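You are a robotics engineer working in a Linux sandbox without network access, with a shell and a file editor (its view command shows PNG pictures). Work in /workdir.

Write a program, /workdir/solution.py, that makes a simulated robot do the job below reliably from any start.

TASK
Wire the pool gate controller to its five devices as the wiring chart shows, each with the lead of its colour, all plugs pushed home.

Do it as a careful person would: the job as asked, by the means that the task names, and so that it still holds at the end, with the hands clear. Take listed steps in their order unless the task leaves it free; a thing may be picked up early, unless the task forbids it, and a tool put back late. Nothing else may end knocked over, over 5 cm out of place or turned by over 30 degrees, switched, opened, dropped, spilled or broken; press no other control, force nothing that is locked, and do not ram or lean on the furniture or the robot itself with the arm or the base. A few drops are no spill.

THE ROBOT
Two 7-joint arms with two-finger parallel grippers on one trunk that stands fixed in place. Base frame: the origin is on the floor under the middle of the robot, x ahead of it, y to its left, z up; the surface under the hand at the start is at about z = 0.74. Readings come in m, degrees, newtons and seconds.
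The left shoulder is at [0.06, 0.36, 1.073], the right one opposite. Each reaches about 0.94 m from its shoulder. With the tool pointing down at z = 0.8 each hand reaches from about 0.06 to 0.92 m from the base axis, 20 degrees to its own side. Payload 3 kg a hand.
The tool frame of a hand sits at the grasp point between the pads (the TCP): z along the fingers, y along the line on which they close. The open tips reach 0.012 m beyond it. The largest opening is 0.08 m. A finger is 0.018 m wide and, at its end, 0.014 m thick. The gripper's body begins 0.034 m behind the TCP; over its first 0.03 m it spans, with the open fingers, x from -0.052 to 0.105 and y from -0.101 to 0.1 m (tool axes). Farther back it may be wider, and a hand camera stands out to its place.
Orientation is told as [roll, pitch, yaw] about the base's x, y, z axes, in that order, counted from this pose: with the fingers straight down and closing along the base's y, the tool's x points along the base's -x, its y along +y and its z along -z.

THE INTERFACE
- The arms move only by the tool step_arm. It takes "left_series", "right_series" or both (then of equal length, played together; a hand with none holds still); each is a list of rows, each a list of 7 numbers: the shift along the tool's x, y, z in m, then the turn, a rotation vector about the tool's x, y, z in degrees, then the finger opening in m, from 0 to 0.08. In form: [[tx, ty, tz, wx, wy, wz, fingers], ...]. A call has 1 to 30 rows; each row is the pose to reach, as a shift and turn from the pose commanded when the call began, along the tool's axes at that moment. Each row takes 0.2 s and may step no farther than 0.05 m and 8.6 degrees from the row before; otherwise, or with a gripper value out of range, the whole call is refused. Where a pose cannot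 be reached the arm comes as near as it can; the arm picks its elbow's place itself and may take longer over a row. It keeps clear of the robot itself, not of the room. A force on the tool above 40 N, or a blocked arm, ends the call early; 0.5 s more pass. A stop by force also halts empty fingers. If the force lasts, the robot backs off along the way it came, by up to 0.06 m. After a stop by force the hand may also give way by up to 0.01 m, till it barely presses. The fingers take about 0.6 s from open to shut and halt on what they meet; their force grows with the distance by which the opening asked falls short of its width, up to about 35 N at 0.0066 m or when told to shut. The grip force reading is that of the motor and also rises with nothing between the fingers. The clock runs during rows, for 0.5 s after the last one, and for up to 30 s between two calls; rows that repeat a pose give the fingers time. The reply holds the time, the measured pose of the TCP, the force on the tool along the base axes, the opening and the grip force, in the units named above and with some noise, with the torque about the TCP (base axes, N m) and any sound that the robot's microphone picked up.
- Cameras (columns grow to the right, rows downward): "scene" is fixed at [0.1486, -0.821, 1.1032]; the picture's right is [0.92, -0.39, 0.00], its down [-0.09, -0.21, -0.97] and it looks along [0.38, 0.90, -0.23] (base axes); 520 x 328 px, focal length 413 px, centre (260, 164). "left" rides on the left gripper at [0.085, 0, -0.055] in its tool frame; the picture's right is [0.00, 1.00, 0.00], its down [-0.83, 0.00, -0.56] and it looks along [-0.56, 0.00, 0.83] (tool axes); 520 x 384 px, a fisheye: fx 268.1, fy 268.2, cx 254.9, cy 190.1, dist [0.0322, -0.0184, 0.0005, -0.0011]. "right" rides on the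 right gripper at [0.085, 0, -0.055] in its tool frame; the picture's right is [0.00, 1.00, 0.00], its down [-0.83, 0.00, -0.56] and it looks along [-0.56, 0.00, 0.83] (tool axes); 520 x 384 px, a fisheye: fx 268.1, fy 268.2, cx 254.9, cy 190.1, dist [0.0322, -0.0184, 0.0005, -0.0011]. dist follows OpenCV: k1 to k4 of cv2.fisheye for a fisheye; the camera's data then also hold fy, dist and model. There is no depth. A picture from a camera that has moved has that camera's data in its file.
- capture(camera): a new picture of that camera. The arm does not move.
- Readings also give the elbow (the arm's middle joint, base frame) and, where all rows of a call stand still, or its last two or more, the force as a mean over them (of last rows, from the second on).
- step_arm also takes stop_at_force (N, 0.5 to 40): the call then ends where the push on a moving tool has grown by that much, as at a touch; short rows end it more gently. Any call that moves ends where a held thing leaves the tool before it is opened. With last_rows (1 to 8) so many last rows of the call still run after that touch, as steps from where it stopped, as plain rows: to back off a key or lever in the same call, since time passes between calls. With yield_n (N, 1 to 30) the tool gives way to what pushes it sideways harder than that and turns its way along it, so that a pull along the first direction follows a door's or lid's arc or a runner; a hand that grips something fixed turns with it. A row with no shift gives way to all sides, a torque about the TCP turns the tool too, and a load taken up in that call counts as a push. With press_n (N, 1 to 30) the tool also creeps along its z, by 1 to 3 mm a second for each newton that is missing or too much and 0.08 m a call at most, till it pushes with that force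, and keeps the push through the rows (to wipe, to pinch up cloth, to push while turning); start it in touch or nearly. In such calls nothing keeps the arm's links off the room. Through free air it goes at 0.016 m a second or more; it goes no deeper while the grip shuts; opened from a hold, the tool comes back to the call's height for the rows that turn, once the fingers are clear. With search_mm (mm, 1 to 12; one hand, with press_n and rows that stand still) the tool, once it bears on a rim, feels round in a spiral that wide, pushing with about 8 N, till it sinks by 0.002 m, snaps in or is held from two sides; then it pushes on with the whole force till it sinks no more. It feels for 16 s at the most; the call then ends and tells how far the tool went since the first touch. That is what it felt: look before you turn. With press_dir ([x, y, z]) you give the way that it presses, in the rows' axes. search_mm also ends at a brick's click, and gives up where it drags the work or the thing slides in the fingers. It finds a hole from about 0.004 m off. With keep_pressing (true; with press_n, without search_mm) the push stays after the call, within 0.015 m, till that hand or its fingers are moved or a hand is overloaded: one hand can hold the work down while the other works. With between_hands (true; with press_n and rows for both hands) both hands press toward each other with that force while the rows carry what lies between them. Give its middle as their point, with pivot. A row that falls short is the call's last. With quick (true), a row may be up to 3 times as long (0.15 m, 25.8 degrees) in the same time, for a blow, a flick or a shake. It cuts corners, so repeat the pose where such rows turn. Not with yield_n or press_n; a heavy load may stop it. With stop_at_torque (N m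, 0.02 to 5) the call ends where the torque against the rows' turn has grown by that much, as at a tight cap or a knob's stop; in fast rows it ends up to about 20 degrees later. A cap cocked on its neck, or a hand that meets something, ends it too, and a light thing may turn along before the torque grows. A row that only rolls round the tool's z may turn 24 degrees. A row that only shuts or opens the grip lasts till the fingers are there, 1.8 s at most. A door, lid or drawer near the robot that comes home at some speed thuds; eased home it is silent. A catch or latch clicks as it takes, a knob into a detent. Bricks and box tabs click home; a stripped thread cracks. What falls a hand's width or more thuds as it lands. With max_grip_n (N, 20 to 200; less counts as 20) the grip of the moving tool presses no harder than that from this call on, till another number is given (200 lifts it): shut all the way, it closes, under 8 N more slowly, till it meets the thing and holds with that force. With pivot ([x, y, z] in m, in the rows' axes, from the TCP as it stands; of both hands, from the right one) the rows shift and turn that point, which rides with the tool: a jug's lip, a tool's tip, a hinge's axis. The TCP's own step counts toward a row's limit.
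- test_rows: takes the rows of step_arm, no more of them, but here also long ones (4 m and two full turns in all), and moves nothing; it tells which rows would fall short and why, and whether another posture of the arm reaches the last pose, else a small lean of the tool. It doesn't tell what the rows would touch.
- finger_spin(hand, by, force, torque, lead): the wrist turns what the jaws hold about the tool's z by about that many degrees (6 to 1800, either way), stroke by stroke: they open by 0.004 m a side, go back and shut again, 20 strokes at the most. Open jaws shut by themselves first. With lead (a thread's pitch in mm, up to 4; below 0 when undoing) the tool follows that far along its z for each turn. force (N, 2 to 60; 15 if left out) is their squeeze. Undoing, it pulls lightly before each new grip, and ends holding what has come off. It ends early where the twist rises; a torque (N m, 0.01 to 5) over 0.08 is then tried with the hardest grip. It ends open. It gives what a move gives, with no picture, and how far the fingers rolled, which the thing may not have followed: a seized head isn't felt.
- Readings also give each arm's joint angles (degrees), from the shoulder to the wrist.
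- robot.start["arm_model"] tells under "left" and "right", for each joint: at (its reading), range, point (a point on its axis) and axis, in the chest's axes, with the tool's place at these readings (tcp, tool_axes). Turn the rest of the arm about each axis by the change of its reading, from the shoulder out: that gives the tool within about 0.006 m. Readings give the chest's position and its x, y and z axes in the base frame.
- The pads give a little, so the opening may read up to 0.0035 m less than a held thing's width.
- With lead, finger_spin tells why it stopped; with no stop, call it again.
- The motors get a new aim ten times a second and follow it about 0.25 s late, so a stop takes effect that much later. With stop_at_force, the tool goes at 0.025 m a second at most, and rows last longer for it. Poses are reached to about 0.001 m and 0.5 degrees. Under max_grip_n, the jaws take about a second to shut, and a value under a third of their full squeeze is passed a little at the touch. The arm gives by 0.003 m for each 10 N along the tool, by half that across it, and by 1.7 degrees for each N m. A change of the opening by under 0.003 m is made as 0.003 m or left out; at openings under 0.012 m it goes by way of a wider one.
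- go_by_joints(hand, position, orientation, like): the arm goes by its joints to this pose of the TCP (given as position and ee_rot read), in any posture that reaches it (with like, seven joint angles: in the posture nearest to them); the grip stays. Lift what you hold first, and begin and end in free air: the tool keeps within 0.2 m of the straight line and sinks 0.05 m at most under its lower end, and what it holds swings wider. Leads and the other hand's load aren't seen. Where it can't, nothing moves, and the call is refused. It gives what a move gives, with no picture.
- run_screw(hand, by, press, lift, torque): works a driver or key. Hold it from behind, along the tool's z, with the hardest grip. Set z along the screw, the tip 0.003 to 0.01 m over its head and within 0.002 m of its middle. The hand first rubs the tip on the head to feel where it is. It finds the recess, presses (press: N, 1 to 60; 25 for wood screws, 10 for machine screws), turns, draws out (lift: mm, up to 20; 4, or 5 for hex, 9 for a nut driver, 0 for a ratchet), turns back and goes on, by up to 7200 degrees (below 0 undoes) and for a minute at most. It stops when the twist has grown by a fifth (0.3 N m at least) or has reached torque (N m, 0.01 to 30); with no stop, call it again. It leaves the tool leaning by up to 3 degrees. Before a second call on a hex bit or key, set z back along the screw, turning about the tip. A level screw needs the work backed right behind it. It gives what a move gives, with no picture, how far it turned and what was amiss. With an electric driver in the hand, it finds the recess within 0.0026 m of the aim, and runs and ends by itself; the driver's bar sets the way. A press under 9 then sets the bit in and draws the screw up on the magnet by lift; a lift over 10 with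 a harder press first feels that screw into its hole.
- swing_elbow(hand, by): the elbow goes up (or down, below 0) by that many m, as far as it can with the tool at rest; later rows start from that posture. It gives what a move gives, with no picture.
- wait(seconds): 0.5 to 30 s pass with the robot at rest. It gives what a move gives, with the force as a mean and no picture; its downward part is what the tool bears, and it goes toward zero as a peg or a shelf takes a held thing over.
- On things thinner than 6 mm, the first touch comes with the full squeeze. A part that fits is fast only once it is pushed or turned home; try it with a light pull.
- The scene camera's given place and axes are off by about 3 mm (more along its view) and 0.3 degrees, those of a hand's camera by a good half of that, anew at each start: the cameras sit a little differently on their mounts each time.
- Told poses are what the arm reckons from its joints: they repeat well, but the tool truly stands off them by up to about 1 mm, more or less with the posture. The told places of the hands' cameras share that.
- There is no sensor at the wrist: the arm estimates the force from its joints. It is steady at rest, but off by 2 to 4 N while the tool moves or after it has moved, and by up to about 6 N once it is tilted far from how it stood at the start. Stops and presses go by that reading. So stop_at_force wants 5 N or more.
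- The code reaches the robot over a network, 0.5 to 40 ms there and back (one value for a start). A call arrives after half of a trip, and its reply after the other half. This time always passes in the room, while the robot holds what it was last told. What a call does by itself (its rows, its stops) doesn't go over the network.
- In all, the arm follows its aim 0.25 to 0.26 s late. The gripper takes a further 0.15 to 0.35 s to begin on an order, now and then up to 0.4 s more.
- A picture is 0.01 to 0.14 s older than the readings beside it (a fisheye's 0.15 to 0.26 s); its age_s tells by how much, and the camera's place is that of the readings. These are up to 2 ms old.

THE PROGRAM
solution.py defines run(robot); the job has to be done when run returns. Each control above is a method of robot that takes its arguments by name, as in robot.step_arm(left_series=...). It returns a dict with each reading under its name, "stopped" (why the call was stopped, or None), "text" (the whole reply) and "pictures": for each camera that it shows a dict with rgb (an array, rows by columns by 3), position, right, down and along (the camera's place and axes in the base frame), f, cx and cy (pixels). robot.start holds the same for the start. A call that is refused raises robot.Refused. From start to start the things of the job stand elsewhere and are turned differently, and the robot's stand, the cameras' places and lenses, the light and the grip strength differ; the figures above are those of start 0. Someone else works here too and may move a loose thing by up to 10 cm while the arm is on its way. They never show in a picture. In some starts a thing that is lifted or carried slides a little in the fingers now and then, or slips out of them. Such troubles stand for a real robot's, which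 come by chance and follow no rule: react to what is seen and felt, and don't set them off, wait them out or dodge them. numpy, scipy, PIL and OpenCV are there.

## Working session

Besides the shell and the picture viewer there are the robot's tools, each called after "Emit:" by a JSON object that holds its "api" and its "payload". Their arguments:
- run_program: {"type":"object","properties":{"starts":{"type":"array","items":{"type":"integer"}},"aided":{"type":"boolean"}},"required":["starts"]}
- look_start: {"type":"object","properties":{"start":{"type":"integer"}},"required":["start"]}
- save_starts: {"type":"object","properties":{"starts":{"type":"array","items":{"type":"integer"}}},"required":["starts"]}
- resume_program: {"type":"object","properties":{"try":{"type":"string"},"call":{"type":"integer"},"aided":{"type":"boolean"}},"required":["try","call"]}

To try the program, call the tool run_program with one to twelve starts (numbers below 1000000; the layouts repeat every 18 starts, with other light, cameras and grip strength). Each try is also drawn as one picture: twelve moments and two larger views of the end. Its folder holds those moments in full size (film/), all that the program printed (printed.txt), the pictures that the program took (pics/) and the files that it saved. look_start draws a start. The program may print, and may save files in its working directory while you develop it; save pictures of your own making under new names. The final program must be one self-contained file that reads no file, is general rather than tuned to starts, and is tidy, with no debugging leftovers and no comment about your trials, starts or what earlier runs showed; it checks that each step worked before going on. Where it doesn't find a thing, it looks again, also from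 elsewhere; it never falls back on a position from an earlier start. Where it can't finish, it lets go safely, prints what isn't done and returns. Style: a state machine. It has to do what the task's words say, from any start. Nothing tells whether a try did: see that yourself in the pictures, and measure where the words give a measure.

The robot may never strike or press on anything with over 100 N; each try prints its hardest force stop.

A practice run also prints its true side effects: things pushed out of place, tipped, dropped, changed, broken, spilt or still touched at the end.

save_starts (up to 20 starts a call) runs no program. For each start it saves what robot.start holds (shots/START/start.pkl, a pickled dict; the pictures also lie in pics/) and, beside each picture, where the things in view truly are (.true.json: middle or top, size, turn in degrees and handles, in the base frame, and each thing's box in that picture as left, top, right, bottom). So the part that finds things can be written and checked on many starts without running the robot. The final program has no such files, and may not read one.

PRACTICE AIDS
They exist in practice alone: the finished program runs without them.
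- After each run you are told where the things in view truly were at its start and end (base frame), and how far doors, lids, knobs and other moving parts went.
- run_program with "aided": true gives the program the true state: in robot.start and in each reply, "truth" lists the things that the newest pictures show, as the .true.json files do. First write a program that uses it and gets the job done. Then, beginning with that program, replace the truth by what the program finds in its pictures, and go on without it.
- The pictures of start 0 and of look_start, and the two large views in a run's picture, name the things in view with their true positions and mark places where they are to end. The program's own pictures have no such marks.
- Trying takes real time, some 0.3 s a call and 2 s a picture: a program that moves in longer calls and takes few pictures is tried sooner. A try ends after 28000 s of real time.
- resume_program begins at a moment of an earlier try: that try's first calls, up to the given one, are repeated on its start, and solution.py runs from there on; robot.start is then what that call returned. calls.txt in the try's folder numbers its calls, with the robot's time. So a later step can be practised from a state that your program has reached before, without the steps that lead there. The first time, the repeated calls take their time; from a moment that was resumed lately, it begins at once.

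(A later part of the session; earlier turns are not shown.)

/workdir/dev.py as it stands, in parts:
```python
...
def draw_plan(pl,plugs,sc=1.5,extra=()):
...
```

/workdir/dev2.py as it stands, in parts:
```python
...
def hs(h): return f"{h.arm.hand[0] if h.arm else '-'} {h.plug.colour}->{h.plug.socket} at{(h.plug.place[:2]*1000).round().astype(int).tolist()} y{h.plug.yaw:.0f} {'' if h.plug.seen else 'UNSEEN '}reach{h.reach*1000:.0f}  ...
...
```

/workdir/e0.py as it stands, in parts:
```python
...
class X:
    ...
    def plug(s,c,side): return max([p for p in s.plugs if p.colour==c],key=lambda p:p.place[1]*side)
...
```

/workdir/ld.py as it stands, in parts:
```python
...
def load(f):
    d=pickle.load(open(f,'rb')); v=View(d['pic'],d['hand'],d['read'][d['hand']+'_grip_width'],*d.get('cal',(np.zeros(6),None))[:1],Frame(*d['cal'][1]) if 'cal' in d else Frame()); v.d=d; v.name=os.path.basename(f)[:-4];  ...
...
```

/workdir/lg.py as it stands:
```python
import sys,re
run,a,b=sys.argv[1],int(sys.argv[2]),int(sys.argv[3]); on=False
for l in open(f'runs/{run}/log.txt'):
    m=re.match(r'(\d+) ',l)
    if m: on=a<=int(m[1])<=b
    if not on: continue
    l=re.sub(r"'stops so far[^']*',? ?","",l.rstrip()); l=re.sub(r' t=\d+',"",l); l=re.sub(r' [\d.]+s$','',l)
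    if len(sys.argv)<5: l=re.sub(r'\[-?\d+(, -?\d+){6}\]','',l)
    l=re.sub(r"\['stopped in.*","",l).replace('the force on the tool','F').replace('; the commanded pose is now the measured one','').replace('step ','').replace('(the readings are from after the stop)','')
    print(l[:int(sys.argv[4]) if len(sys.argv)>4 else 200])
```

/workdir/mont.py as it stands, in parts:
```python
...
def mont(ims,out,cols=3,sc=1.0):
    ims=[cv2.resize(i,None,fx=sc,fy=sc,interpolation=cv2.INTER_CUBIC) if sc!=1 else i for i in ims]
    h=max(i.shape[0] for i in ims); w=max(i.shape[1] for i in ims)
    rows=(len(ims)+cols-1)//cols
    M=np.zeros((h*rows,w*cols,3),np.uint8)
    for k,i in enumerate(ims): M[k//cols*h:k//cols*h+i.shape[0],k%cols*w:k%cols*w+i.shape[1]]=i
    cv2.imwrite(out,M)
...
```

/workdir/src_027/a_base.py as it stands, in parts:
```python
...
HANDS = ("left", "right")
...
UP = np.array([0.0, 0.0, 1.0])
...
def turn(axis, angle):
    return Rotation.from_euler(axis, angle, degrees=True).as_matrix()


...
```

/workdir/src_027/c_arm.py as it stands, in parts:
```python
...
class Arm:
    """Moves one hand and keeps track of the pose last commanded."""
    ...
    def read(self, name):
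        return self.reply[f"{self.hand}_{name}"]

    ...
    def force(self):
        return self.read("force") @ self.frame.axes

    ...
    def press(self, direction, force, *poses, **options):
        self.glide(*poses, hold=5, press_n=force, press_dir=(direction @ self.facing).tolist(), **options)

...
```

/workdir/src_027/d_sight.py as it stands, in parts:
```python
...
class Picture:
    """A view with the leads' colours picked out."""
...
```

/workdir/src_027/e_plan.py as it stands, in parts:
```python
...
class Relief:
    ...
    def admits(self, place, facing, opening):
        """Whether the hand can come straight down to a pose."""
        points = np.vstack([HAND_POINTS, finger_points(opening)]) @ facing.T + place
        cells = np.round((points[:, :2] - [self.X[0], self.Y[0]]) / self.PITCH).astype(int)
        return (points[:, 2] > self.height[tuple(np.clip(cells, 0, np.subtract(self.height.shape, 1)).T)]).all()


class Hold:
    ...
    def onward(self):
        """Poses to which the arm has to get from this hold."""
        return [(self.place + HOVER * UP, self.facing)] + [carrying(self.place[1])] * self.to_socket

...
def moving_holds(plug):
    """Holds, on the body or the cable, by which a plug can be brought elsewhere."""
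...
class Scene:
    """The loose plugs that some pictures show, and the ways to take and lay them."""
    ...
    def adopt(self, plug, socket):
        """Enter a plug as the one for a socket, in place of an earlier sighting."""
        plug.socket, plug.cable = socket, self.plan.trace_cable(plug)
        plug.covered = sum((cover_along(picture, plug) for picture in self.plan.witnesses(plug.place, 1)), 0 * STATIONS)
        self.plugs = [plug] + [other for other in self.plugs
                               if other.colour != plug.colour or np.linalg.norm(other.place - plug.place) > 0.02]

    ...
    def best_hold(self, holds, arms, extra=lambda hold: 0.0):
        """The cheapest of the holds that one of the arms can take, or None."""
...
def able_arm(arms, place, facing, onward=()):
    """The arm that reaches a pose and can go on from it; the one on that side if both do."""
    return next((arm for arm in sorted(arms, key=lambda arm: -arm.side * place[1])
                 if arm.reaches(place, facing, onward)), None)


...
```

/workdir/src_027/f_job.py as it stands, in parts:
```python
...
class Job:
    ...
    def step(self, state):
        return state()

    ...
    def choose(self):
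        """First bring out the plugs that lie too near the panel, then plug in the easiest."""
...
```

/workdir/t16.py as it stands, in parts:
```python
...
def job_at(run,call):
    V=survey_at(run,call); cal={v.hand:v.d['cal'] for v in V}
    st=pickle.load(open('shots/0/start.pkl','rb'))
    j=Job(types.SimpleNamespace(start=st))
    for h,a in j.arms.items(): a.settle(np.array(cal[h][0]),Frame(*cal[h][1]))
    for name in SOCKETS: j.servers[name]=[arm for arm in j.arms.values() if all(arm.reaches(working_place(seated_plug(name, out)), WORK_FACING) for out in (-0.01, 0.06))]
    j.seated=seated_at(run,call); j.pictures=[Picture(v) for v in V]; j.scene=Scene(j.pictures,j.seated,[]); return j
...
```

View /workdir/v/a.png

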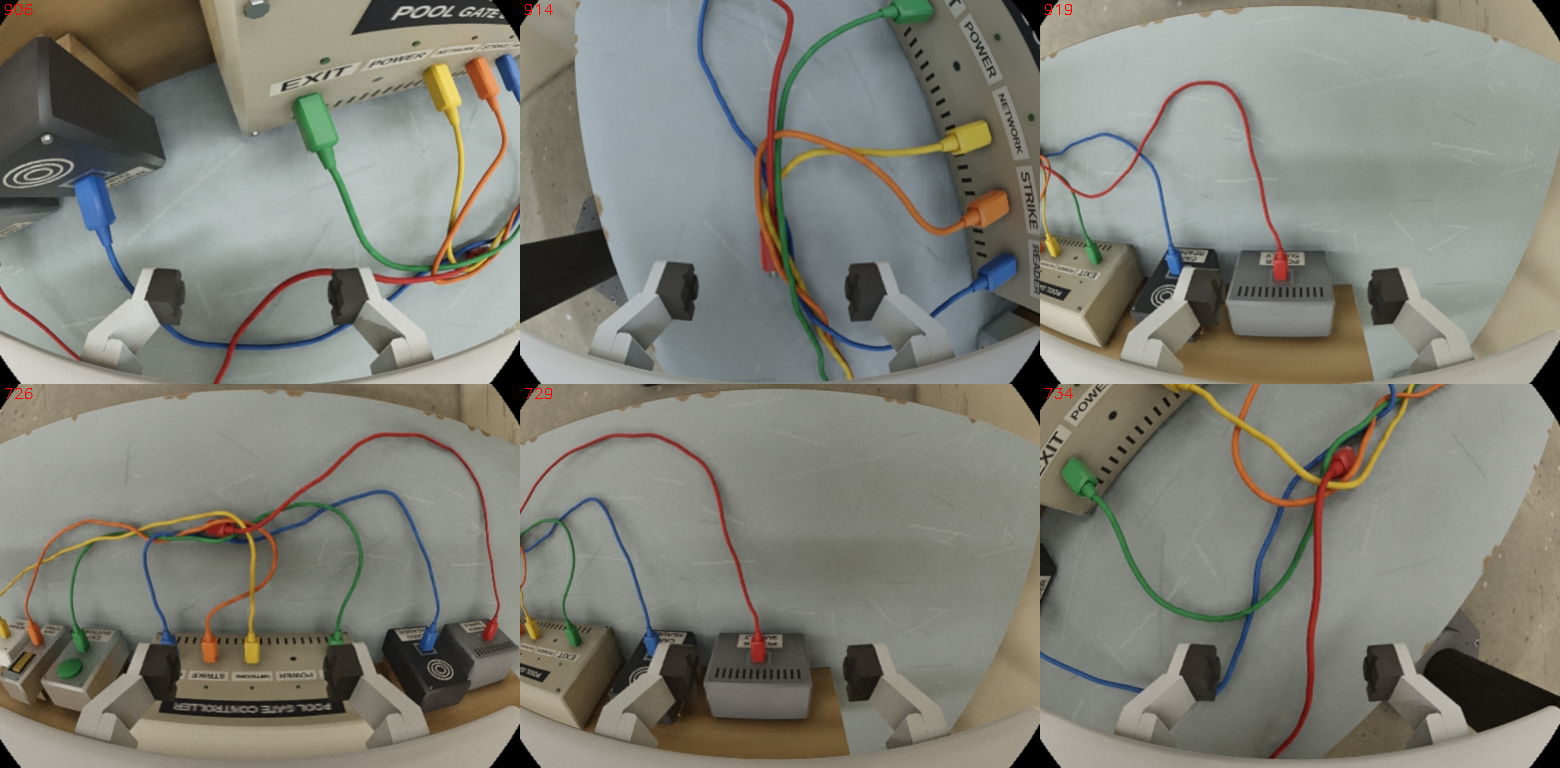

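```bash
cd /workdir && cat src/d_sight.py
```

```text
# ------------------------------------------------------------ seeing leads

# Hue and usual saturation of each lead, with the table taken as neutral.
TINTS = {"red": (27.7, 1.15), "orange": (43.3, 0.95), "yellow": (71.5, 0.75),
         "green": (163.5, 0.55), "blue": (-112.5, 0.72)}
TABLE_EDGE = -0.27
BODY_HALF = np.array([0.0135, 0.0075, 0.0075])
BOOT_END = -0.023
CABLE_RADIUS = 0.0022
STATIONS = np.arange(-0.032, 0.023, 0.001)


def corners(low, high):
    return np.array(list(itertools.product(*zip(low, high))))


BODY_POINTS = np.vstack([corners(-half, half) for half in BODY_HALF - 0.002 * (1 - np.eye(3))])
BOOT_POINTS = np.vstack([corners([x, -r, -r], [x, r, r]) for x, r in ((-0.012, 0.0045), (BOOT_END - 0.004, 0.003))])


def tip_points(colour):
    width, height, length = TIPS[CHART[colour][2]]
    return corners([BODY_HALF[0], -width / 2, -height / 2], [BODY_HALF[0] + length, width / 2, height / 2])


class Picture:
    """A view with the leads' colours picked out."""

    def __init__(self, view):
        self.view, self.free = view, view.free()
        ground = view.on_level(None, 0.0)
        table = self.free & (ground[..., 0] < 0) & (ground[..., 0] > TABLE_EDGE) & (np.abs(ground[..., 1]) < 0.55)
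        white = np.median(view.rgb[table if table.sum() > 3000 else self.free], axis=0)
        red, green, blue = np.moveaxis((view.rgb / np.maximum(white, 1)).astype(np.float32), -1, 0)
        self.tint = np.dstack([red - green, (red + green) / 2 - blue])
        smooth = cv2.GaussianBlur(np.dstack([self.tint, (red + green + blue) / 3]), (0, 0), 0.6)
        hue = np.degrees(np.arctan2(smooth[..., 1], smooth[..., 0]))
        saturation = np.hypot(smooth[..., 0], smooth[..., 1]) / (smooth[..., 2] + 0.05)
        off = np.array([np.abs(wrap(hue - own)) for own, _ in TINTS.values()])
        self.cover = {colour: ((off.argmin(0) == k) & (off[k] < 25)) * np.clip(saturation / usual * 3 - 0.6, 0, 1)
                      for k, (colour, (_, usual)) in enumerate(TINTS.items())}

    def foreign(self, colour):
        """Cover by the leads of all other colours."""
        return np.max([cover for other, cover in self.cover.items() if other != colour], axis=0)

    def strength(self, colour):
        """How much of a colour each pixel holds; it mixes linearly at edges."""
        return self.tint @ heading(TINTS[colour][0])[:2].astype(np.float32)


def read_pixels(image, pixels):
    return ndimage.map_coordinates(image, np.moveaxis(pixels, -1, 0)[::-1], output=float, order=1)


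class Plug:
    """A plug's place (the middle of its body) and axes (x towards the tip)."""

    def __init__(self, colour, place, axes):
        self.colour, self.place, self.axes = colour, np.array(place, float), axes
        self.yaw = np.degrees(np.arctan2(axes[1, 0], axes[0, 0]))
        self.cable, self.socket, self.covered, self.seen = None, None, None, True

    def points(self, own):
        return np.asarray(own) @ self.axes.T + self.place

    def changed(self, change):
        """The plug shifted (in mm) and turned, both in its own axes."""
        return Plug(self.colour, self.points(change[:3] / 1000), self.axes @ turn_by(change[3:]))


def outline_edges(picture, plug, reach):
    """Where a picture shows the edge of a plug's body near its expected outline.

    Returns points of the body, their outward normals and the pixels found
    for them, and the number of points that were looked for.
    """
    view = picture.view
    pixels = view.project(plug.points(BODY_POINTS))
    ring = cv2.convexHull(pixels.astype(np.float32), returnPoints=False)[:, 0]
    own, normals = [], []
    for a, b in zip(ring, np.roll(ring, -1)):
        edge = pixels[b] - pixels[a]
        count = int(np.linalg.norm(edge) / 1.5)
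        own += [BODY_POINTS[a] + (BODY_POINTS[b] - BODY_POINTS[a]) * (k + 0.5) / count for k in range(count)]
        normals += [np.array([edge[1], -edge[0]]) / max(np.linalg.norm(edge), 1e-9)] * count
    own, normals = np.reshape(own, (-1, 3)), np.reshape(normals, (-1, 2))
    at = view.project(plug.points(own))
    wanted = read_pixels(picture.free, at) > 0.5
    for part in (BOOT_POINTS, tip_points(plug.colour)):
        shape = cv2.convexHull(view.project(plug.points(part)).astype(np.float32))
        wanted &= np.array([cv2.pointPolygonTest(shape, tuple(p), True) < -1 for p in at], bool)
    own, normals, at = own[wanted], normals[wanted], at[wanted]

    span = max(reach * view.focal[0] / np.linalg.norm(plug.place - view.place), 1.5) + 2
    steps = np.arange(-span, span + 0.01, 0.5)
    lines = at[:, None] + steps[:, None] * normals[:, None]
    level, cover = read_pixels(picture.strength(plug.colour), lines), read_pixels(picture.cover[plug.colour], lines)
    each = np.arange(len(at))
    best = np.argmax((level[:, :-8] - level[:, 8:]) * (cover[:, :-8] > 0.5) * (cover[:, 8:] < 0.5)
                     + 0.5 * (level[:, 3:-5] - level[:, 5:-3]), axis=1)
    window = level[each[:, None], best[:, None] + np.arange(9)]
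    fall = window[:, 0] - window[:, -1]
    inside = np.clip((window - window[:, -1:]) / np.maximum(fall, 1e-6)[:, None], 0, 1).sum(1)
    offset = steps[best] + 0.5 * (inside - 0.5)
    found = (cover[each, best] > 0.5) & (cover[each, best + 8] < 0.5) & (fall > 0.04)
    return own[found], normals[found], (at + offset[:, None] * normals)[found], len(at)


def fit_plug(pictures, guess, spread, reaches=(0.005, 0.002, 0.001)):
    """Fit a plug's outline to pictures, keeping within about `spread` of the guess.

    Returns the plug and the share of its outline that the pictures bear out.
    """
    def misses(change):
        plug = guess.changed(change * spread)
        return np.concatenate([((picture.view.project(plug.points(own)) - found) * normals).sum(1)
                               for picture, (own, normals, found, _) in zip(pictures, edges)])

    change = np.zeros(6)
    for reach in reaches:
        edges = [outline_edges(picture, guess.changed(change * spread), reach) for picture in pictures]
        change = least_squares(lambda c: np.r_[misses(c) / 0.8, c], change, loss="soft_l1", f_scale=0.8, max_nfev=8).x
    return guess.changed(change * spread), (np.abs(misses(change)) < 1).sum() / max(sum(e[3] for e in edges), 20)


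def colour_share(picture, plug):
    """How much of the top of a plug's body has the plug's colour in a picture."""
    top = plug.points(grid_of(np.linspace(-0.011, 0.011, 9), np.linspace(-0.005, 0.005, 5), BODY_HALF[2]))
    return picture.view.sample(picture.cover[plug.colour], top).mean()


def cover_along(picture, plug):
    """How surely, from 0 to 1, another lead lies over a plug at each of its STATIONS."""
    top = grid_of(STATIONS, [-0.004, 0.0, 0.004], BODY_HALF[2])
    top[np.abs(STATIONS) > BODY_HALF[0], :, 1:] = 0.0, 0.002
    foreign = picture.view.sample(picture.foreign(plug.colour), plug.points(top))
    return np.clip(3 * ndimage.uniform_filter1d(foreign, 3, axis=0).max(1) - 1.2, 0, 1)


class Plan:
    """The leads as seen from above, put together from several pictures."""

    PITCH = 0.002
    X, Y = np.arange(TABLE_EDGE, 0.06, PITCH), np.arange(-0.66, 0.66, PITCH)

    def __init__(self, pictures, seated):
        self.pictures, self.boxes = pictures, fixed_boxes(seated)
        self.cables, self.bodies = self._layer(CABLE_RADIUS), self._layer(BODY_HALF[2])

    def _layer(self, z):
        grid = grid_of(self.X, self.Y, z)
        open_table = np.min([box_distance(grid, *box) for box in self.boxes], axis=0) > 0.001
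        sums, total = dict.fromkeys(TINTS, 0.0), 1e-9
        for picture in self.pictures:
            view = picture.view
            sight = grid - view.place
            weight = (view.sample(picture.free, grid) > 0.99) * open_table / (sight ** 2).sum(-1) ** 3
            for box in self.boxes:
                behind = grid[..., 0] > box[0][0] - 0.01
                weight[behind] *= ray_box(view.place, sight[behind], *box) > 1
            total = total + weight
            for colour in TINTS:
                sums[colour] = sums[colour] + weight * view.sample(picture.cover[colour], grid)
        self.seen = total > 1
        return {colour: (sums[colour] / total).astype(np.float32) for colour in TINTS}

    def read(self, layer, points):
        cells = (np.asarray(points)[..., :2] - [self.X[0], self.Y[0]]) / self.PITCH
        return read_pixels(layer, cells[..., ::-1])

    def witnesses(self, place, count=2):
        """The nearest pictures that show a place."""
        showing = [picture for picture in self.pictures if read_pixels(
            picture.free, picture.view.project(place + corners(-BODY_HALF, BODY_HALF))).mean() > 0.7]
        return sorted(showing, key=lambda picture: np.linalg.norm(picture.view.place - place))[:count]

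    def find_plugs(self, colour, count):
        """Patches of a colour that may be plugs lying on the table, each with its merit from 0 to 3."""
        left, grid, found = self.bodies[colour].copy(), grid_of(self.X, self.Y, BODY_HALF[2]), []
        for _ in range(count + 4):
            thick = cv2.GaussianBlur(left, (0, 0), 0.005 / self.PITCH)
            if thick.max() < 0.36 or sum(merit > 2.2 for merit, _ in found) >= count:
                break
            plug = self._lay_plug(colour, grid[np.unravel_index(np.argmax(thick), thick.shape)])
            pictures = self.witnesses(plug.place)
            if pictures:
                plug, support = fit_plug(pictures, plug, np.array([4, 4, 0.3, 0.5, 0.5, 8]))
                found.append((thick.max() + support + colour_share(pictures[0], plug), plug))
            left[box_distance((grid - plug.place) @ plug.axes, [BOOT_END, 0, 0], BODY_HALF * [1, 0, 0]) < 0.015] = 0
        return found

    def find_exit(self, colour):
        """A stand-in for a plug, where its cable runs off the table or between the housings; else None."""
        grid = grid_of(self.X, self.Y, BODY_HALF[2])
        at_edge = 0.004 - np.abs(grid[..., 0] - TABLE_EDGE - 0.01)
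        beyond = np.maximum(at_edge, grid[..., 0]) * (self.cables[colour] > 0.6)
        place = grid[np.unravel_index(np.argmax(beyond), beyond.shape)]
        ends = [Plug(colour, place - BOOT_END * heading(yaw), turn("z", yaw)) for yaw in range(0, 360, 30)]
        return max(ends, key=lambda end: len(self.trace_cable(end))) if beyond.max() > 0 else None

    def _lay_plug(self, colour, near):
        """The best way to lay a plug's shape over a thick patch of its colour."""
        body = grid_of(np.linspace(-0.011, 0.011, 7), [-0.005, 0.0, 0.005], 0.0).reshape(-1, 3)
        boot = grid_of(np.linspace(-0.03, -0.016, 5), 0.0, 0.0)
        beside = grid_of(np.linspace(-0.011, 0.011, 7), [-0.013, 0.013], 0.0).reshape(-1, 3)
        ahead = grid_of([0.019, 0.023, 0.028], [-0.003, 0.003], 0.0).reshape(-1, 3)
        yaws = np.arange(-180, 180, 6)
        places = near + grid_of(np.arange(-4, 5) * 0.002, np.arange(-4, 5) * 0.002, 0.0).reshape(-1, 3)
        score = sum(weight * self.read(self.bodies[colour], places[:, None, None]
                                       + part @ turn("z", yaws[:, None]).swapaxes(1, 2)).mean(-1)
                    for weight, part in ((1.5, body), (0.6, boot), (-0.6, beside), (-0.6, ahead)))
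        k, j = np.unravel_index(np.argmax(score), score.shape)
        return Plug(colour, places[k], turn("z", yaws[j]))

    def trace_cable(self, plug, length=0.3, step=0.006):
        """Points along a plug's cable, as far as it can be followed on the table."""
        layer = cv2.GaussianBlur(self.cables[plug.colour], (0, 0), 0.8)
        bends = np.arange(-30, 31, 10)
        ways = [(0.0, plug.yaw + 180, [plug.points([BOOT_END, 0, 0]) * [1, 1, 0] + CABLE_RADIUS * UP])]
        for _ in range(int(length / step)):
            options = [(score - (bend / 40) ** 2, yaw + bend, way + [way[-1] + step * heading(yaw + bend)])
                       for score, yaw, way in ways for bend in bends]
            gains = self.read(layer, [way[-1] for _, _, way in options])
            ways = sorted(((s + g, yaw, way) for (s, yaw, way), g in zip(options, gains)), key=lambda w: -w[0])[:25]
        way = np.array(ways[0][2])
        lost = ndimage.maximum_filter1d(self.read(layer, way), 9, origin=-4) < 0.25
        return way[:max(np.argmax(lost), 1)] if lost.any() else way


# Rows of points along the edges between the body's facets that show from above.
FACET_EDGES = np.array([np.linspace([x, side * y, z], [x + 10, side * y, z], 7) for side in (1, -1)
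                        for y, z in ((5.25, 7.5), (7.5, 5.25)) for x in (-10.5, 0.5)]
                       + [np.linspace([x, -4.5, z], [x, 4.5, z], 7)
                          for x, z in ((11.25, 7.5), (13.5, 5.25))]) / 1000


def fit_facets(picture, guess, spread):
    """Fit a plug that is seen from close above by the edges of its facets.

    `spread` tells how far it may be from the guess, as in Plug.changed.
    Returns None if the picture shows no such plug.
    """
    view, steps, each = picture.view, np.arange(-300, 301) / 10, np.arange(len(FACET_EDGES))
    image = cv2.GaussianBlur(view.rgb.astype(np.float32), (0, 0), 0.6) / max(view.rgb.mean(), 1)

    def middles(change):
        return view.project(guess.changed(change * spread).points(FACET_EDGES)).mean(1)

    change = np.zeros(6)
    for reach in (2.5, 0.6, 0.0):
        pixels = view.project(guess.changed(change * spread).points(FACET_EDGES))
        normals = (pixels[:, -1] - pixels[:, 0])[:, ::-1] * [1, -1]
        normals /= np.linalg.norm(normals, axis=1, keepdims=True)
        lines = (pixels[:, None] + steps[:, None, None] * normals[:, None, None]).astype(np.float32)
        profiles = np.array([cv2.remap(image, line, None, cv2.INTER_CUBIC).mean(1) for line in lines])
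        strength = np.linalg.norm(np.roll(profiles, 5, 1) - np.roll(profiles, -5, 1), axis=-1)
        slopes = np.array([((middles(change + step) - middles(change)) * normals).sum(1) for step in np.eye(6)])
        counts = [41, 21, 7, 1, 5, 3]
        trials = reach * np.array(list(itertools.product(*(np.linspace(-1, 1, n) * (n > 1) for n in counts))))
        cells = np.clip(np.round((trials @ slopes - steps[0]) * 10).astype(int), 20, len(steps) - 21)
        best = np.argmax(np.sqrt(strength[each, cells] + 0.01).sum(1) - 0.02 * ((change + trials) ** 2).sum(1))
        near = np.argmax(strength[each[:, None], cells[best][:, None] + np.arange(-12, 13)], axis=1)
        peaks = cells[best] + near - 12
        weights = np.clip(strength[each, peaks] / 0.1, 0, 1) * (near % 24 > 0)
        found = pixels.mean(1) + steps[peaks, None] * normals
        change = least_squares(lambda c: np.r_[((middles(c) - found) * normals).sum(1) * weights / 0.25, c],
                               change + trials[best], loss="soft_l1").x
    plug = guess.changed(change * spread)
    return plug if colour_share(picture, plug) > 0.4 and weights.mean() > 0.4 else None


def tip_is_level(picture, plug):
    """Whether a flat tip shows its wide side to a camera above it."""
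    width, height, length = TIPS["flat"]
    across = np.arange(-45, 46) * 0.0002

    def edge_strength(wide, high):
        face = plug.points(grid_of(BODY_HALF[0] + length * np.linspace(0.25, 0.8, 8), across, high / 2))
        slope = np.abs(np.gradient(picture.view.sample(picture.view.grey(), face).mean(0)))
        shifts = np.arange(-3, 4) * 0.0002
        return np.sqrt(np.interp(shifts - wide / 2, across, slope) * np.interp(shifts + wide / 2, across, slope)).max()

    return edge_strength(width, height) > 0.7 * edge_strength(height, width)
```

```bash
cd /workdir && cat > t19.py <<'E'
from t16 import *
run,call,close=sys.argv[1],int(sys.argv[2]),sys.argv[3]
j=job_at(run,call); nx=j.choose(); print(hs(j.hold), len(j.hold.plug.cable))
planned=j.hold; plug=planned.plug
ims=[draw_plan(j.scene.plan,j.scene.plugs,1.2)]
j.pictures.append(Picture(load(f'runs/{run}/{close}.pkl')))
j.scene=Scene(j.pictures,j.seated,[]); print([(p.colour,p.place.round(3),p.yaw,p.seen) for p in j.scene.plugs],j.scene.doubtful)
j.scene.adopt(plug,j.socket); print(len(plug.cable),[(p.colour,p.place.round(3),p.yaw,p.seen) for p in j.scene.plugs])
ims.append(draw_plan(j.scene.plan,j.scene.plugs,1.2))
h=j.best_hold(j.scene,plug,'move',j.arms.values()); print(h and hs(h))
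h=j.best_hold(j.scene,plug,'plug in',j.arms.values()); print(h and hs(h))
hh=moving_holds(plug); print(len(hh),sum(j.scene.relief.admits(h.place,h.facing,h.opening) for h in hh), sum(bool(able_arm(j.arms.values(),h.place,h.facing,h.onward())) for h in hh[::10]))
mont(ims,'v/a.png',1)
E
python t19.py 027_start45 729 734; tail -5 runs/027_start45/story.txt; python lg.py 027_start45 729 740
```

```text
l red->POWER at[-133, -28] y-93 reach119 hy-48 l35 g1 o14 c2.0 51
[('red', array([-0.134, -0.033,  0.008]), np.float64(-95.43059271671017), True)] []
1 [('red', array([-0.133, -0.028,  0.008]), np.float64(-93.31183475661507), True)]
None
None
160 0 16
718     gap power supply -0.2
718   release survey 9
729 #23 move l red->POWER at[-133, -28] y-93 reach119 hy-48 l35 g1 o14 c2.0 
734   replan None
734 #24 finish 
729 capture left
#23 move l red->POWER at[-133, -28] y-93 reach119 hy-48 l35 g1 o14 c2.0
730 go_b left [0.5978, 0.2629, 0.9356] [13.5, 3.4, -110.1] F [1.4, 0.2, -1.1] w 0.0605   []
731 go_b left [0.5676, 0.1237, 0.9296] [-0.1, 34.8, 131.6] F [3.2, 0.0, -2.8] w 0.0605   []
732 left [0.5669, 0.1232, 0.8255] [-0.1, 34.9, 131.7] F [1.7, 0.4, -0.8] w 0.0605   []
734 capture left
  replan None
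#24 finish
735 left [0.5672, 0.1242, 0.9291] [0.1, 34.7, 131.8] F [3.0, 0.0, -3.0] w 0.0605   []
736 go_b left [0.5976, 0.2628, 0.9351] [13.8, 2.8, -110.4] F [2.0, -0.7, -1.9] w 0.0605   []
737 go_b left [0.629, 0.4011, 0.9406] [0.0, 10.2, -0.1] F [0.5, 0.2, -0.8] w 0.0605   []
738 go_b right [0.6273, -0.2991, 0.941] [0.1, 9.9, -0.3] F [-1.1, 0.9, -0.5] w 0.0341   []
```

View /workdir/v/a.png

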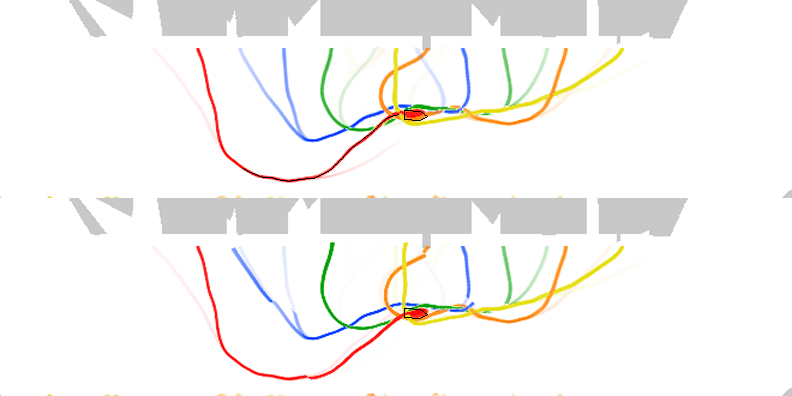

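```bash
cd /workdir && grep -n -A12 "^CHART" src/b_panel.py | head -40; cat > t20.py <<'E'
import re,glob,sys,numpy as np,collections
rows=[]
for d in sorted(glob.glob(f'runs/{sys.argv[1]}_*')):
    L=open(d+'/log.txt').read().split('\n'); cur='?'; steps=[]; aim=''
    for l in L:
        if l.startswith('#'): cur=(re.search(r'(\w+)->',l) or [0,'RS'])[1]
        m=re.match(r'(\d+) step.*?(left|right) \[([-\d., ]+)\] \[([-\d., ]+)\] F \[([-\d., ]+)\]',l)
        if m: steps.append((int(m[1]),np.array(eval(m[3])),np.array(eval(m[4])),np.array(eval(m[5])),'snap' in l))
        if l.startswith('  aim'): aim=re.sub(r'\s+',' ',l[6:]).replace(' push','')
        if l.startswith('  push'): p=re.sub(r'\s+',' ',l[7:]); k=len(steps)
        if l.startswith('  reseat'): p='reseat'; k=len(steps); aim=''
        if l.startswith('  ease'):
            s=steps[k-1:]
            out=' '.join(f"{(b[1][0]-a[1][0])*1000:4.1f}({b[3][1]:.0f},{b[3][2]:.0f}){'S' if b[4] else ''}" for a,b in zip(s,s[1:]))
            rows.append((cur,len(s),f"{d[-2:]} {s[0][0]} {cur[:3]} z{s[0][1][2]*1000-790:.1f} {aim} {p} | {out}"))
print(collections.Counter((c,n-1) for c,n,_ in rows))
for c,n,r in sorted(rows):
    if n>int(sys.argv[2]): print(r)
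E
python t20.py 027 3
```

```text
18:CHART = {"green": ("EXIT", "exit button", "jack"),
19-         "red": ("POWER", "power supply", "barrel"),
20-         "yellow": ("NETWORK", "network box", "flat"),
21-         "orange": ("STRIKE", "gate strike", "barrel"),
22-         "blue": ("READER", "card reader", "flat")}
23-
24-# Width, height and length of each kind of plug's metal tip.
25-TIPS = {"jack": (0.0035, 0.0035, 0.014), "barrel": (0.0055, 0.0055, 0.010), "flat": (0.0117, 0.008, 0.013)}
26-
27-
28-# Every socket by name: its place along the panel and the lead that belongs in it.
29-SOCKETS = {}
30-for _colour, (_port, _device, _) in CHART.items():Traceback (most recent call last):
  File "/workdir/t20.py", line 15, in <module>
    rows.append((cur,len(s),f"{d[-2:]} {s[0][0]} {cur[:3]} z{s[0][1][2]*1000-790:.1f} {aim} {p} | {out}"))
                                        ~^^^
IndexError: list index out of range
```

```bash
cd /workdir && sed -n '/^250 /,+2p' runs/027_start37/log.txt | cut -c1-250
```

```text
250 t=365 step right [0.7148, -0.2096, 0.8039] [0.2, 35.0, 179.9] F [3.0, 0.2, -3.7] w 0.0143 [-38, 58, 52, 108, -113, 35, -92]   2.1s
251 t=366 step right [0.7187, -0.2091, 0.804] [0.2, 34.7, 179.8] F [-9.9, -3.0, -1.1] w 0.0143 [-37, 58, 52, 107, -112, 35, -93]   1.6s
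  push [-11.7   0.2   0.3]  
```

```bash
cd /workdir && sed -i 's/(\\d+) step/(\\d+) t=\\d+ step/' t20.py && python t20.py 027 3 | cut -c1-200
```

```text
Counter({('orange', 2): 21, ('red', 2): 18, ('green', 5): 14, ('green', 2): 13, ('blue', 2): 12, ('RS', 5): 11, ('yellow', 2): 10, ('yellow', 5): 9, ('yellow', 3): 8, ('blue', 5): 7, ('blue', 3): 5, (
46 625 RS z8.9 [ 0.2 0.4 -1.8] [-9.3 -0.4 -0. ]  |  4.8(4,7)  4.7(3,3)S  0.1(3,3)
47 803 RS z8.8 [ 0.2 -0.3 -1.6] [-3.9 1.3 0.6] search  |  0.5(-7,-4)  3.8(-7,-1)S  0.7(-7,-0)
51 773 RS z8.9 [-0.1 -1. -0.4] [-11.5 0.4 0.1]  |  7.7(-4,1)  4.6(-5,3)S  0.0(-5,3)
53 426 RS z9.2  reseat |  2.1(-3,9)  1.9(-3,5)S  0.1(-4,5)
39 709 RS z8.7  reseat |  3.3(-5,4)  0.0(-5,3) -0.5(-4,4)  0.9(-2,3) -0.4(-5,5)
41 543 RS z9.5  reseat |  0.4(-5,5)  0.1(-3,6) -0.3(-3,5)  6.6(-5,3)S  0.0(-6,4)
41 704 RS z9.1  reseat |  1.6(-7,4)  0.0(-5,3) -0.5(-5,1)  1.1(-4,1) -0.5(-4,1)
43 585 RS z9.5  reseat |  0.6(4,6)  0.3(2,4)  0.1(3,5)  4.3(1,3)S  0.1(2,3)
46 511 RS z9.0  reseat |  1.1(-0,5)  0.6(1,2) -0.5(1,5)  5.3(-1,2)S  0.2(-1,2)
46 614 RS z9.3  reseat |  1.7(4,4)  0.0(4,5) -0.4(3,3)  1.2(5,2) -0.3(3,3)
47 673 RS z9.0  reseat |  0.3(-4,6) -0.1(-3,4) -0.1(-3,6)  1.4(0,4)  0.0(-2,6)
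47 791 RS z8.8  reseat |  0.2(-2,4) -0.1(-2,4) -0.3(-2,4)  1.5(-2,4) -0.2(-3,7)
47 874 RS z8.1  reseat |  0.7(-6,3) -0.1(-5,4) -0.6(-4,4)  1.6(-5,4)  0.0(-5,3)
51 762 RS z8.3  reseat |  1.3(-2,1)  0.0(-2,2) -0.4(-3,3)  0.6(-2,1) -0.1(-3,1)
53 882 RS z9.2  reseat |  2.8(-6,5)  0.0(-7,5) -0.3(-6,3)  0.9(-5,2) -0.4(-4,4)
47 685 RS z7.5 [ 0.9 -0.3 -2.6] [-3.4 1.1 -0.7] search  | -0.2(-3,4)  0.0(-3,4) -0.2(-2,3)  3.1(-0,3)  1.1(-4,5)S  0.0(-2,4)
38 344 blu z9.7 [-0.1 0.9 -1.1] [-10.3 0. 0.7]  |  5.6(3,4)  4.2(5,6)S  0.0(4,6)
39 416 blu z12.7 [ 0.8 -1. -0.8] [-8.9 -0.3 -0.8]  |  4.5(-8,5)  4.3(-6,4)S  0.2(-7,4)
43 256 blu z9.3 [-0. -0.4 -1.1] [-10. 0. 0.2]  |  8.2(-1,-1)  2.1(-1,0)S  0.0(-1,1)
43 292 blu z15.3 [-0.2 -1.1 -2.2] [-6.5 -2.1 1.7] search  |  2.4(-8,4)  4.3(-6,1)S  0.1(-6,0)
53 813 blu z14.5 [ 1.1 0.1 -0.1] [-6.7 -0.7 0.8]  |  2.3(-12,7)  4.7(-7,4)S  0.1(-8,4)
38 522 blu z13.4 [ 0.4 -0.3 -0.7] [-11.1 -0.2 -0.1]  |  4.8(-10,1)  0.0(-6,1) -0.4(-3,2)  7.3(-1,0)S  0.3(-5,2)
40 432 blu z13.5 [ 0.2 -0.8 -3.9] [-3.9 0. 4.8] search  |  0.4(-8,4)  0.1(-6,5) -0.2(-3,5)  5.5(-4,4)S  0.1(-5,5)
41 514 blu z10.1 [ 3.1 -0.5 1.2] [-9.5 -1.4 -3.6] search  |  1.8(0,5)  0.0(-2,3)  0.0(-1,6)  1.5(0,1) -0.4(-2,2)
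42 346 blu z10.0 [-0.8 1.3 -1.8] [-9.5 0.5 0.8]  |  4.1(3,2)  0.7(3,2)  0.0(4,5)  5.1(2,6)S  0.1(2,7)
45 548 blu z8.5 [0.8 0.1 0.5] [-9.7 0.5 -0.1]  |  4.2(-7,1)  0.4(-5,0) -0.2(-3,3)  6.3(-5,4)S  0.1(-5,3)
47 426 blu z8.8 [ 1.8 -0.4 -1.4] [-10.7 0.9 0.6]  |  6.1(-4,4)  0.2(-5,3)  0.2(-4,4)  5.0(-4,6)S  0.0(-4,4)
51 373 blu z12.6 [ 0.2 -1.1 -0.7] [-11.3 0. -0.7]  |  1.3(-9,6)  3.9(-6,3) -0.3(-6,3)  7.1(-2,-0)S  0.1(-6,1)
38 194 gre z14.2 [ 1.2 -0. 0.4] [-12. 0.8 0.7]  |  8.3(-4,1)  4.3(-4,1)S  0.0(-4,3)
37 621 gre z10.2 [ 1.4 -0.7 2.8] [-7.7 -0.7 1.2]  |  2.4(-7,2)  0.0(-7,2)  6.3(-6,-0)S  0.1(-6,-1)
37 251 gre z14.0 [ 3.6 -0.4 -4.6] [-11.7 0.2 0.3]  | -0.1(-5,1)  0.0(-4,2) -0.4(-4,-1)  0.9(-3,0) -0.4(-4,-1)
37 262 gre z14.1 [-0.4 -0. 0. ] [-11.8 1.3 0.5]  | -0.2(-5,-1)  0.1(-5,2) -0.4(-4,-1)  0.8(-3,1) -0.2(-2,1)
37 545 gre z13.4 [ 1.9 -0.5 -0.2] [-11.4 0.1 -0.1]  | -0.2(-5,-1)  0.0(-4,1) -0.8(-4,0)  1.6(-3,1) -0.6(-4,2)
37 556 gre z13.3 [-0.2 0.1 -0.4] [-11. -0.1 -0.5]  | -0.3(-5,0)  0.1(-5,2) -0.8(-4,2)  2.6(-3,1)  0.4(-4,5)
38 452 gre z7.7 [ 0.2 1.1 -0.9] [-11.6 0.5 -1.3]  |  5.9(7,2) -0.1(6,1) -0.2(4,5)  7.6(5,5)S  0.2(7,6)
40 307 gre z8.6 [-0.1 -1.3 0.3] [-7.1 -0.2 -0.1]  |  2.9(-5,2)  0.1(-6,4) -0.2(-6,6)  5.5(-4,3)S  0.0(-6,3)
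45 432 gre z7.8 [ 0.3 0.6 -0.5] [-8.8 -0.8 -0.8]  |  4.9(1,2)  0.2(3,2)  0.1(3,4)  5.1(3,3)S  0.1(2,2)
46 111 gre z7.2 [ 1.2 -0.6 1.4] [-9.4 -0.9 -1.7]  |  5.8(-5,2)  0.0(-4,4)  0.3(-4,4)  4.4(-6,3)S  0.0(-6,3)
46 221 gre z8.2 [ 1.8 0.8 -1.6] [-11. 0.1 -0.7]  |  6.1(4,-1)  0.1(5,1)  0.1(4,3)  7.7(2,5)S  0.1(5,6)
47 235 gre z8.4 [ 0.4 -0.5 -0.3] [-12.2 0.8 0.2]  |  5.9(-3,0)  0.7(-3,0)  0.1(-4,3)  5.8(-2,4)S  0.2(-3,3)
47 485 gre z20.2 [ 2.6 -1.5 -8.1] [-12.2 -0.2 -0.6]  |  0.6(4,-1)  1.4(4,-2)  0.1(4,-4)  1.9(4,-3)  0.8(4,-3)
47 527 gre z7.8 [-0.1 -1.8 -3. ] [-10.8 -1.6 -0.4]  |  4.1(1,-1)  0.3(1,1)  0.0(2,4)  7.4(0,2)S  0.0(2,3)
51 154 gre z8.2 [ 1.7 -1.4 -2.4] [-10.7 -0.2 -0.5]  |  6.2(-6,1)  0.2(-5,0) -0.2(-5,4)  5.7(-1,1)S  1.3(-4,3)
53 152 gre z7.4 [ 3.2 -0. 0.4] [-7.3 -0.7 -1.8]  |  4.0(-6,1)  0.1(-5,0) -0.1(-7,6)  5.9(-4,2)S  0.0(-4,5)
37 820 ora z9.6 [ 1.9 -0.1 0.5] [-6.9 0. 0.6]  |  3.9(8,5)  3.4(5,5)S  0.1(6,6)
38 269 ora z13.8 [ 0.4 -0.3 -1.4] [-8. -1.1 0.3]  |  4.2(-2,0)  3.8(-4,4)S  0.0(-4,4)
53 648 ora z14.9 [ 0.7 0.6 -1.8] [-5.6 -0.4 1.2]  |  1.6(-10,8)  3.5(-6,4)S  0.1(-9,5)
51 644 ora z7.8 [ 1.9 -1.4 1.7] [-3.7 -0.8 -5.5] search  | -0.2(-7,2)  0.0(-6,1) -0.1(-5,3)  1.2(-3,-0) -0.3(-2,1)
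51 655 ora z13.2 [-0.7 0.3 0.1] [-7.5 -0.7 0. ]  |  0.5(-4,2)  0.0(-5,2) -0.7(-3,2)  1.2(-5,1) -0.6(-4,2)
47 639 ora z13.2 [ 2.6 -0.4 0.2] [-8. 0.3 0.5]  | -0.1(-4,2)  0.0(-4,3) -0.3(-3,2)  6.3(1,-2)  3.2(-2,1)S  0.0(-2,1)
38 560 red z14.2 [ 1.9 -0.2 -1.7] [-8.4 -0.5 0.7]  |  4.9(-7,5)  4.4(-7,2)S  0.1(-8,3)
47 764 red z14.5 [-0.1 -1.4 -0.2] [-4.6 -1.2 1.8]  |  1.7(3,5)  0.3(4,4)  3.5(3,3)S  0.0(3,3)
43 552 red z13.6 [ 0.7 -1.3 -0.7] [-7.4 -0.3 -0. ]  |  0.2(-11,4)  2.9(-8,4)  0.7(-9,5)  1.8(-9,3) -0.6(-9,5)
46 480 red z8.4 [ 1.3 0.6 -3.1] [-4.9 -0.1 -0.5]  |  0.6(1,3)  0.0(2,3) -0.5(2,4)  1.8(0,3) -0.1(1,3)
38 380 yel z13.2 [-0.6 1. -1. ] [-10. 0.3 -0.3]  |  5.3(6,4)  4.0(7,4)S  0.0(9,5)
38 735 yel z8.8 [ 0.1 -0.5 -0.9] [-11.2 -0.1 -0.2]  |  6.3(-4,0)  4.8(-2,-1)S  0.3(-3,-0)
41 400 yel z8.8 [ 0.2 1.3 -1.7] [-10.5 0.8 -0.4]  |  6.3(7,0)  3.9(8,2)S  0.0(8,2)
42 384 yel z13.9 [ 0.4 -0.4 -0. ] [-10.4 -0.9 0.2]  |  8.5(-6,2)  1.7(-6,5)S  0.0(-5,4)
42 513 yel z14.5 [ 6.6 1.1 -0.5] [-9. -0. 0.3]  |  4.4(7,4)  4.6(5,2)S  0.1(6,5)
43 421 yel z14.2 [-0.6 -1.3 -0.4] [-11.2 -0.8 0.6]  |  6.6(-4,3)  4.7(-5,4)S  0.2(-7,7)
47 348 yel z11.6 [ 1.7 -1.2 -0.8] [-9.3 -1. -1.1]  |  5.5(5,-1)  4.3(3,1)S  0.0(5,1)
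53 264 yel z8.9 [ 0.3 1.4 -2.3] [-10.2 1. -0.3]  |  6.3(7,2)  4.2(6,2)S  0.1(6,2)
37 409 yel z13.0 [ 1.4 -0.3 -2.4] [-10. -0.2 -0.5]  |  4.9(7,3)  0.1(5,3) -0.2(5,5)  6.0(5,4)S  0.0(4,4)
38 230 yel z8.5 [-0.2 -0.3 -2.7] [-11.1 -0.4 -0.6]  |  5.2(-3,-1)  0.8(-1,0)  0.2(-1,4)  5.2(-1,2)S  0.1(-2,2)
39 486 yel z9.3 [ 2.1 -0.9 -2.6] [-7.7 -0.3 0.3]  |  3.9(-2,4)  0.6(-2,4) -0.3(-2,6)  5.5(1,4)S  0.0(0,4)
41 247 yel z8.8 [ 2.1 -0.1 -1.1] [-11.1 -0.3 -0.3]  |  7.1(-5,-1)  2.0(-4,0)  0.3(-3,3)  2.5(-1,2)S  0.1(-3,3)
45 236 yel z8.3 [ 1.5 0.4 -0.4] [-10.1 -0. -0.3]  |  6.5(-2,-2)  0.5(-1,1)  0.0(-2,3)  5.3(0,1)S  0.0(1,2)
45 470 yel z12.4 [ 8.1 1.3 -3.7] [-10.6 4. -4.3] search  |  1.9(-1,-3)  2.6(0,-6)  2.5(-1,-6)  1.0(-0,-5)  1.7(0,-5)
45 481 yel z18.3 [-0.1 -0.3 -1.6] [-1.7 0.3 -0. ]  |  0.8(3,1) -0.2(1,0)  0.5(2,2) -0.6(3,-1)  0.3(3,-1)
45 673 yel z9.0 [ 1. 0.6 -2.8] [-6.1 -0.8 0.4]  |  2.4(3,5)  0.4(4,6) -0.2(4,6)  5.0(2,4)S  0.0(4,5)
53 395 yel z10.5 [ 1.6 0.6 -4.7] [-10.2 -0.5 1.3]  |  3.2(-2,10)  0.1(-2,7) -0.2(-3,7)  2.8(-2,6)  0.3(-4,7)
```

```bash
cd /workdir && cat rs.py | head -30; grep -n -m3 "press" runs/027_start38/calls.txt | cut -c1-300; cat > xp.py <<'E'
import sys
src=open('src/a_base.py').read()+open('src/b_panel.py').read()+open('src/c_arm.py').read()
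src+='''
AHEAD=np.array([1.,0,0]); Y=np.array([0,1.,0])
def run(robot):
    s=robot.start
    hand=[h for h in HANDS if 0.008<s[h+'_grip_width']<0.02][0]
    Arm.settle=lambda *a:None
    arm=Arm(robot,hand); arm.opening=0.0; p0=arm.place.copy(); f0=arm.facing.copy(); side=arm.side
    tip=np.array([0.0265,0,-0.009])@f0
    out=[]
    def pose(tilt=0,y=0,z=0,yaw=0,base=None):
        f=turn('z',yaw)@turn('y',-tilt)@f0
        p=np.r_[arm.place[0],p0[1:]]
        return p+(f0-f)@tip*[0,1,1]+((arm.facing-f)@tip)*[1,0,0]+y*Y/1000+z*UP/1000,f
    def P(force,*poses,**k):
        if 'snap' in arm.heard: return
        arm.press(AHEAD,force,*poses,**k)
        out.append(f"{((arm.place-p0)*1000).round(1)}F{arm.force().round()}"+'S'*('snap' in arm.heard))
'''
src+=''.join('    '+l+'\n' for l in sys.argv[1].split(';'))+"    print(hand,' '.join(out))\n"
open('solution.py','w').write(src)
E
python xp.py "P(20,pose());P(24,pose());P(27,pose());P(30,pose())"
```

```text
# rs.py RUN CALL 'python lines run with j' : build a solution that resumes there
import sys,pickle,glob,os,re,numpy as np
run,call=sys.argv[1],int(sys.argv[2]); cal={}
for f in sorted(glob.glob(f'runs/{run}/[0-9]*.pkl'),key=lambda f:int(os.path.basename(f)[:-4]))[9:16]:
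    d=pickle.load(open(f,'rb')); cal[d['hand']]=[np.array(c).tolist() for c in d['cal']]
seated={}
for l in open(f'runs/{run}/story.txt'):
    w=l.split()
    if not w or not w[0].isdigit() or int(w[0])>call: continue
    if w[1]=='gap':
        name=' '.join(w[2:-1]); g=w[-1]
        if g=='None' or float(g)>2.2: seated.pop(name,None)
        else: seated[name]=float(g)/1000
s=f'''
def run(robot):
    global SPY,STORY
    SPY=Spy(robot); STORY=open('story.txt','w'); j=DevJob(SPY); SPY.arms=j.arms; cal={cal!r}
    for h,a in j.arms.items(): a.settle(np.array(cal[h][0]),Frame(*cal[h][1]))
    for name in SOCKETS: j.servers[name]=[arm for arm in j.arms.values() if all(arm.reaches(working_place(seated_plug(name, out)), WORK_FACING) for out in (-0.01, 0.06))]
    j.seated={seated!r}; j.locate=j.survey
    {(sys.argv[3] if len(sys.argv)>3 else 'pass').replace(chr(10),chr(10)+'    ')}
    j.run(); print('actions',j.actions,'calls',SPY.n,'clock',SPY.last['clock'])
'''
open('xr.py','w').write(s); os.system('sh mk.sh dev2.py xr.py'); print(seated)
```

Emit:
{"api": "resume_program", "payload": {"try": "027_start46", "call": 111}}

```text
start 46: the program ran to its end; ended at 170 s after 2 calls; force stops 0; side effects: pg green lead b is still touched; picture: runs/028_start46/film.png
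truly, at the start (base frame, m): blue gate lead middle [0.503, 0.146, 0.743]; blue plug middle [0.503, 0.433, 0.747], turned 0.0 degrees; blue plug middle [0.481, -0.14, 0.747], turned 169.0 degrees; red gate lead middle [0.55, 0.036, 0.743]; red plug middle [0.581, 0.319, 0.747], turned -3.0 degrees; red plug middle [0.507, -0.245, 0.747], turned 173.0 degrees; green gate lead middle [0.429, 0.007, 0.743]; green plug middle [0.433, 0.295, 0.747], turned -1.0 degrees; green plug middle [0.427, -0.281, 0.747], turned 179.0 degrees; orange gate lead middle [0.544, 0.171, 0.744]; orange plug middle [0.55, 0.453, 0.747], turned 1.0 degrees; orange plug middle [0.565, -0.108, 0.748], turned -173.0 degrees; yellow gate lead middle [0.448, 0.124, 0.743]; yellow plug middle [0.44, 0.411, 0.747], turned 2.0 degrees; yellow plug middle [0.456, -0.164, 0.747], turned -178.0 degrees
truly, at the end (base frame, m): blue gate lead middle [0.503, 0.146, 0.743]; blue plug middle [0.503, 0.433, 0.747], turned 0.0 degrees; blue plug middle [0.482, -0.14, 0.747], turned 169.0 degrees; red gate lead middle [0.559, -0.008, 0.744]; red plug middle [0.502, 0.23, 0.75], turned -17.0 degrees; red plug middle [0.504, -0.241, 0.747], turned 145.0 degrees; green gate lead middle [0.471, 0.011, 0.752]; green plug middle [0.434, 0.282, 0.747], turned 2.0 degrees; green plug middle [0.643, -0.159, 0.79], turned -91.0 degrees; orange gate lead middle [0.463, 0.197, 0.744]; orange plug middle [0.55, 0.456, 0.747], turned 0.0 degrees; orange plug middle [0.47, -0.048, 0.747], turned -138.0 degrees; yellow gate lead middle [0.447, 0.123, 0.743]; yellow plug middle [0.44, 0.411, 0.747], turned 2.0 degrees; yellow plug middle [0.456, -0.164, 0.747], turned -178.0 degrees
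right [5.5 0.5 0.3]F[-18.  -6.   1.] [9.8 0.4 0.8]F[-25.  -6.   2.]S
```

Emit:
{"api": "resume_program", "payload": {"try": "027_start53", "call": 152}}

```text
start 53: the program ran to its end; ended at 231 s after 1 calls; force stops 0; side effects: pg green lead b is still touched; picture: runs/029_start53/film.png
truly, at the start (base frame, m): blue gate lead middle [0.483, 0.046, 0.743]; blue plug middle [0.493, 0.323, 0.747], turned -24.0 degrees; blue plug middle [0.505, -0.237, 0.747], turned 180.0 degrees; red gate lead middle [0.633, 0.127, 0.743]; red plug middle [0.642, 0.413, 0.747], turned -2.0 degrees; red plug middle [0.626, -0.158, 0.747], turned 178.0 degrees; green gate lead middle [0.416, -0.012, 0.743]; green plug middle [0.425, 0.276, 0.747], turned -2.0 degrees; green plug middle [0.408, -0.3, 0.747], turned 178.0 degrees; orange gate lead middle [0.564, 0.14, 0.743]; orange plug middle [0.599, 0.423, 0.747], turned -7.0 degrees; orange plug middle [0.528, -0.144, 0.747], turned 173.0 degrees; yellow gate lead middle [0.494, 0.197, 0.744]; yellow plug middle [0.521, 0.482, 0.747], turned -5.0 degrees; yellow plug middle [0.485, -0.088, 0.747], turned 180.0 degrees
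truly, at the end (base frame, m): blue gate lead middle [0.482, 0.046, 0.743]; blue plug middle [0.493, 0.323, 0.747], turned -20.0 degrees; blue plug middle [0.504, -0.237, 0.747], turned -176.0 degrees; red gate lead middle [0.481, 0.134, 0.752]; red plug middle [0.516, 0.412, 0.75], turned 41.0 degrees; red plug middle [0.479, -0.15, 0.75], turned 90.0 degrees; green gate lead middle [0.46, -0.003, 0.755]; green plug middle [0.425, 0.264, 0.747], turned -1.0 degrees; green plug middle [0.643, -0.16, 0.789], turned -91.0 degrees; orange gate lead middle [0.53, 0.106, 0.744]; orange plug middle [0.477, 0.377, 0.749], turned 35.0 degrees; orange plug middle [0.522, -0.178, 0.747], turned -178.0 degrees; yellow gate lead middle [0.491, 0.198, 0.744]; yellow plug middle [0.514, 0.484, 0.747], turned -10.0 degrees; yellow plug middle [0.485, -0.088, 0.747], turned -179.0 degrees
right [8.9 0.1 0.4]F[-11.  -4.  -0.]S
```

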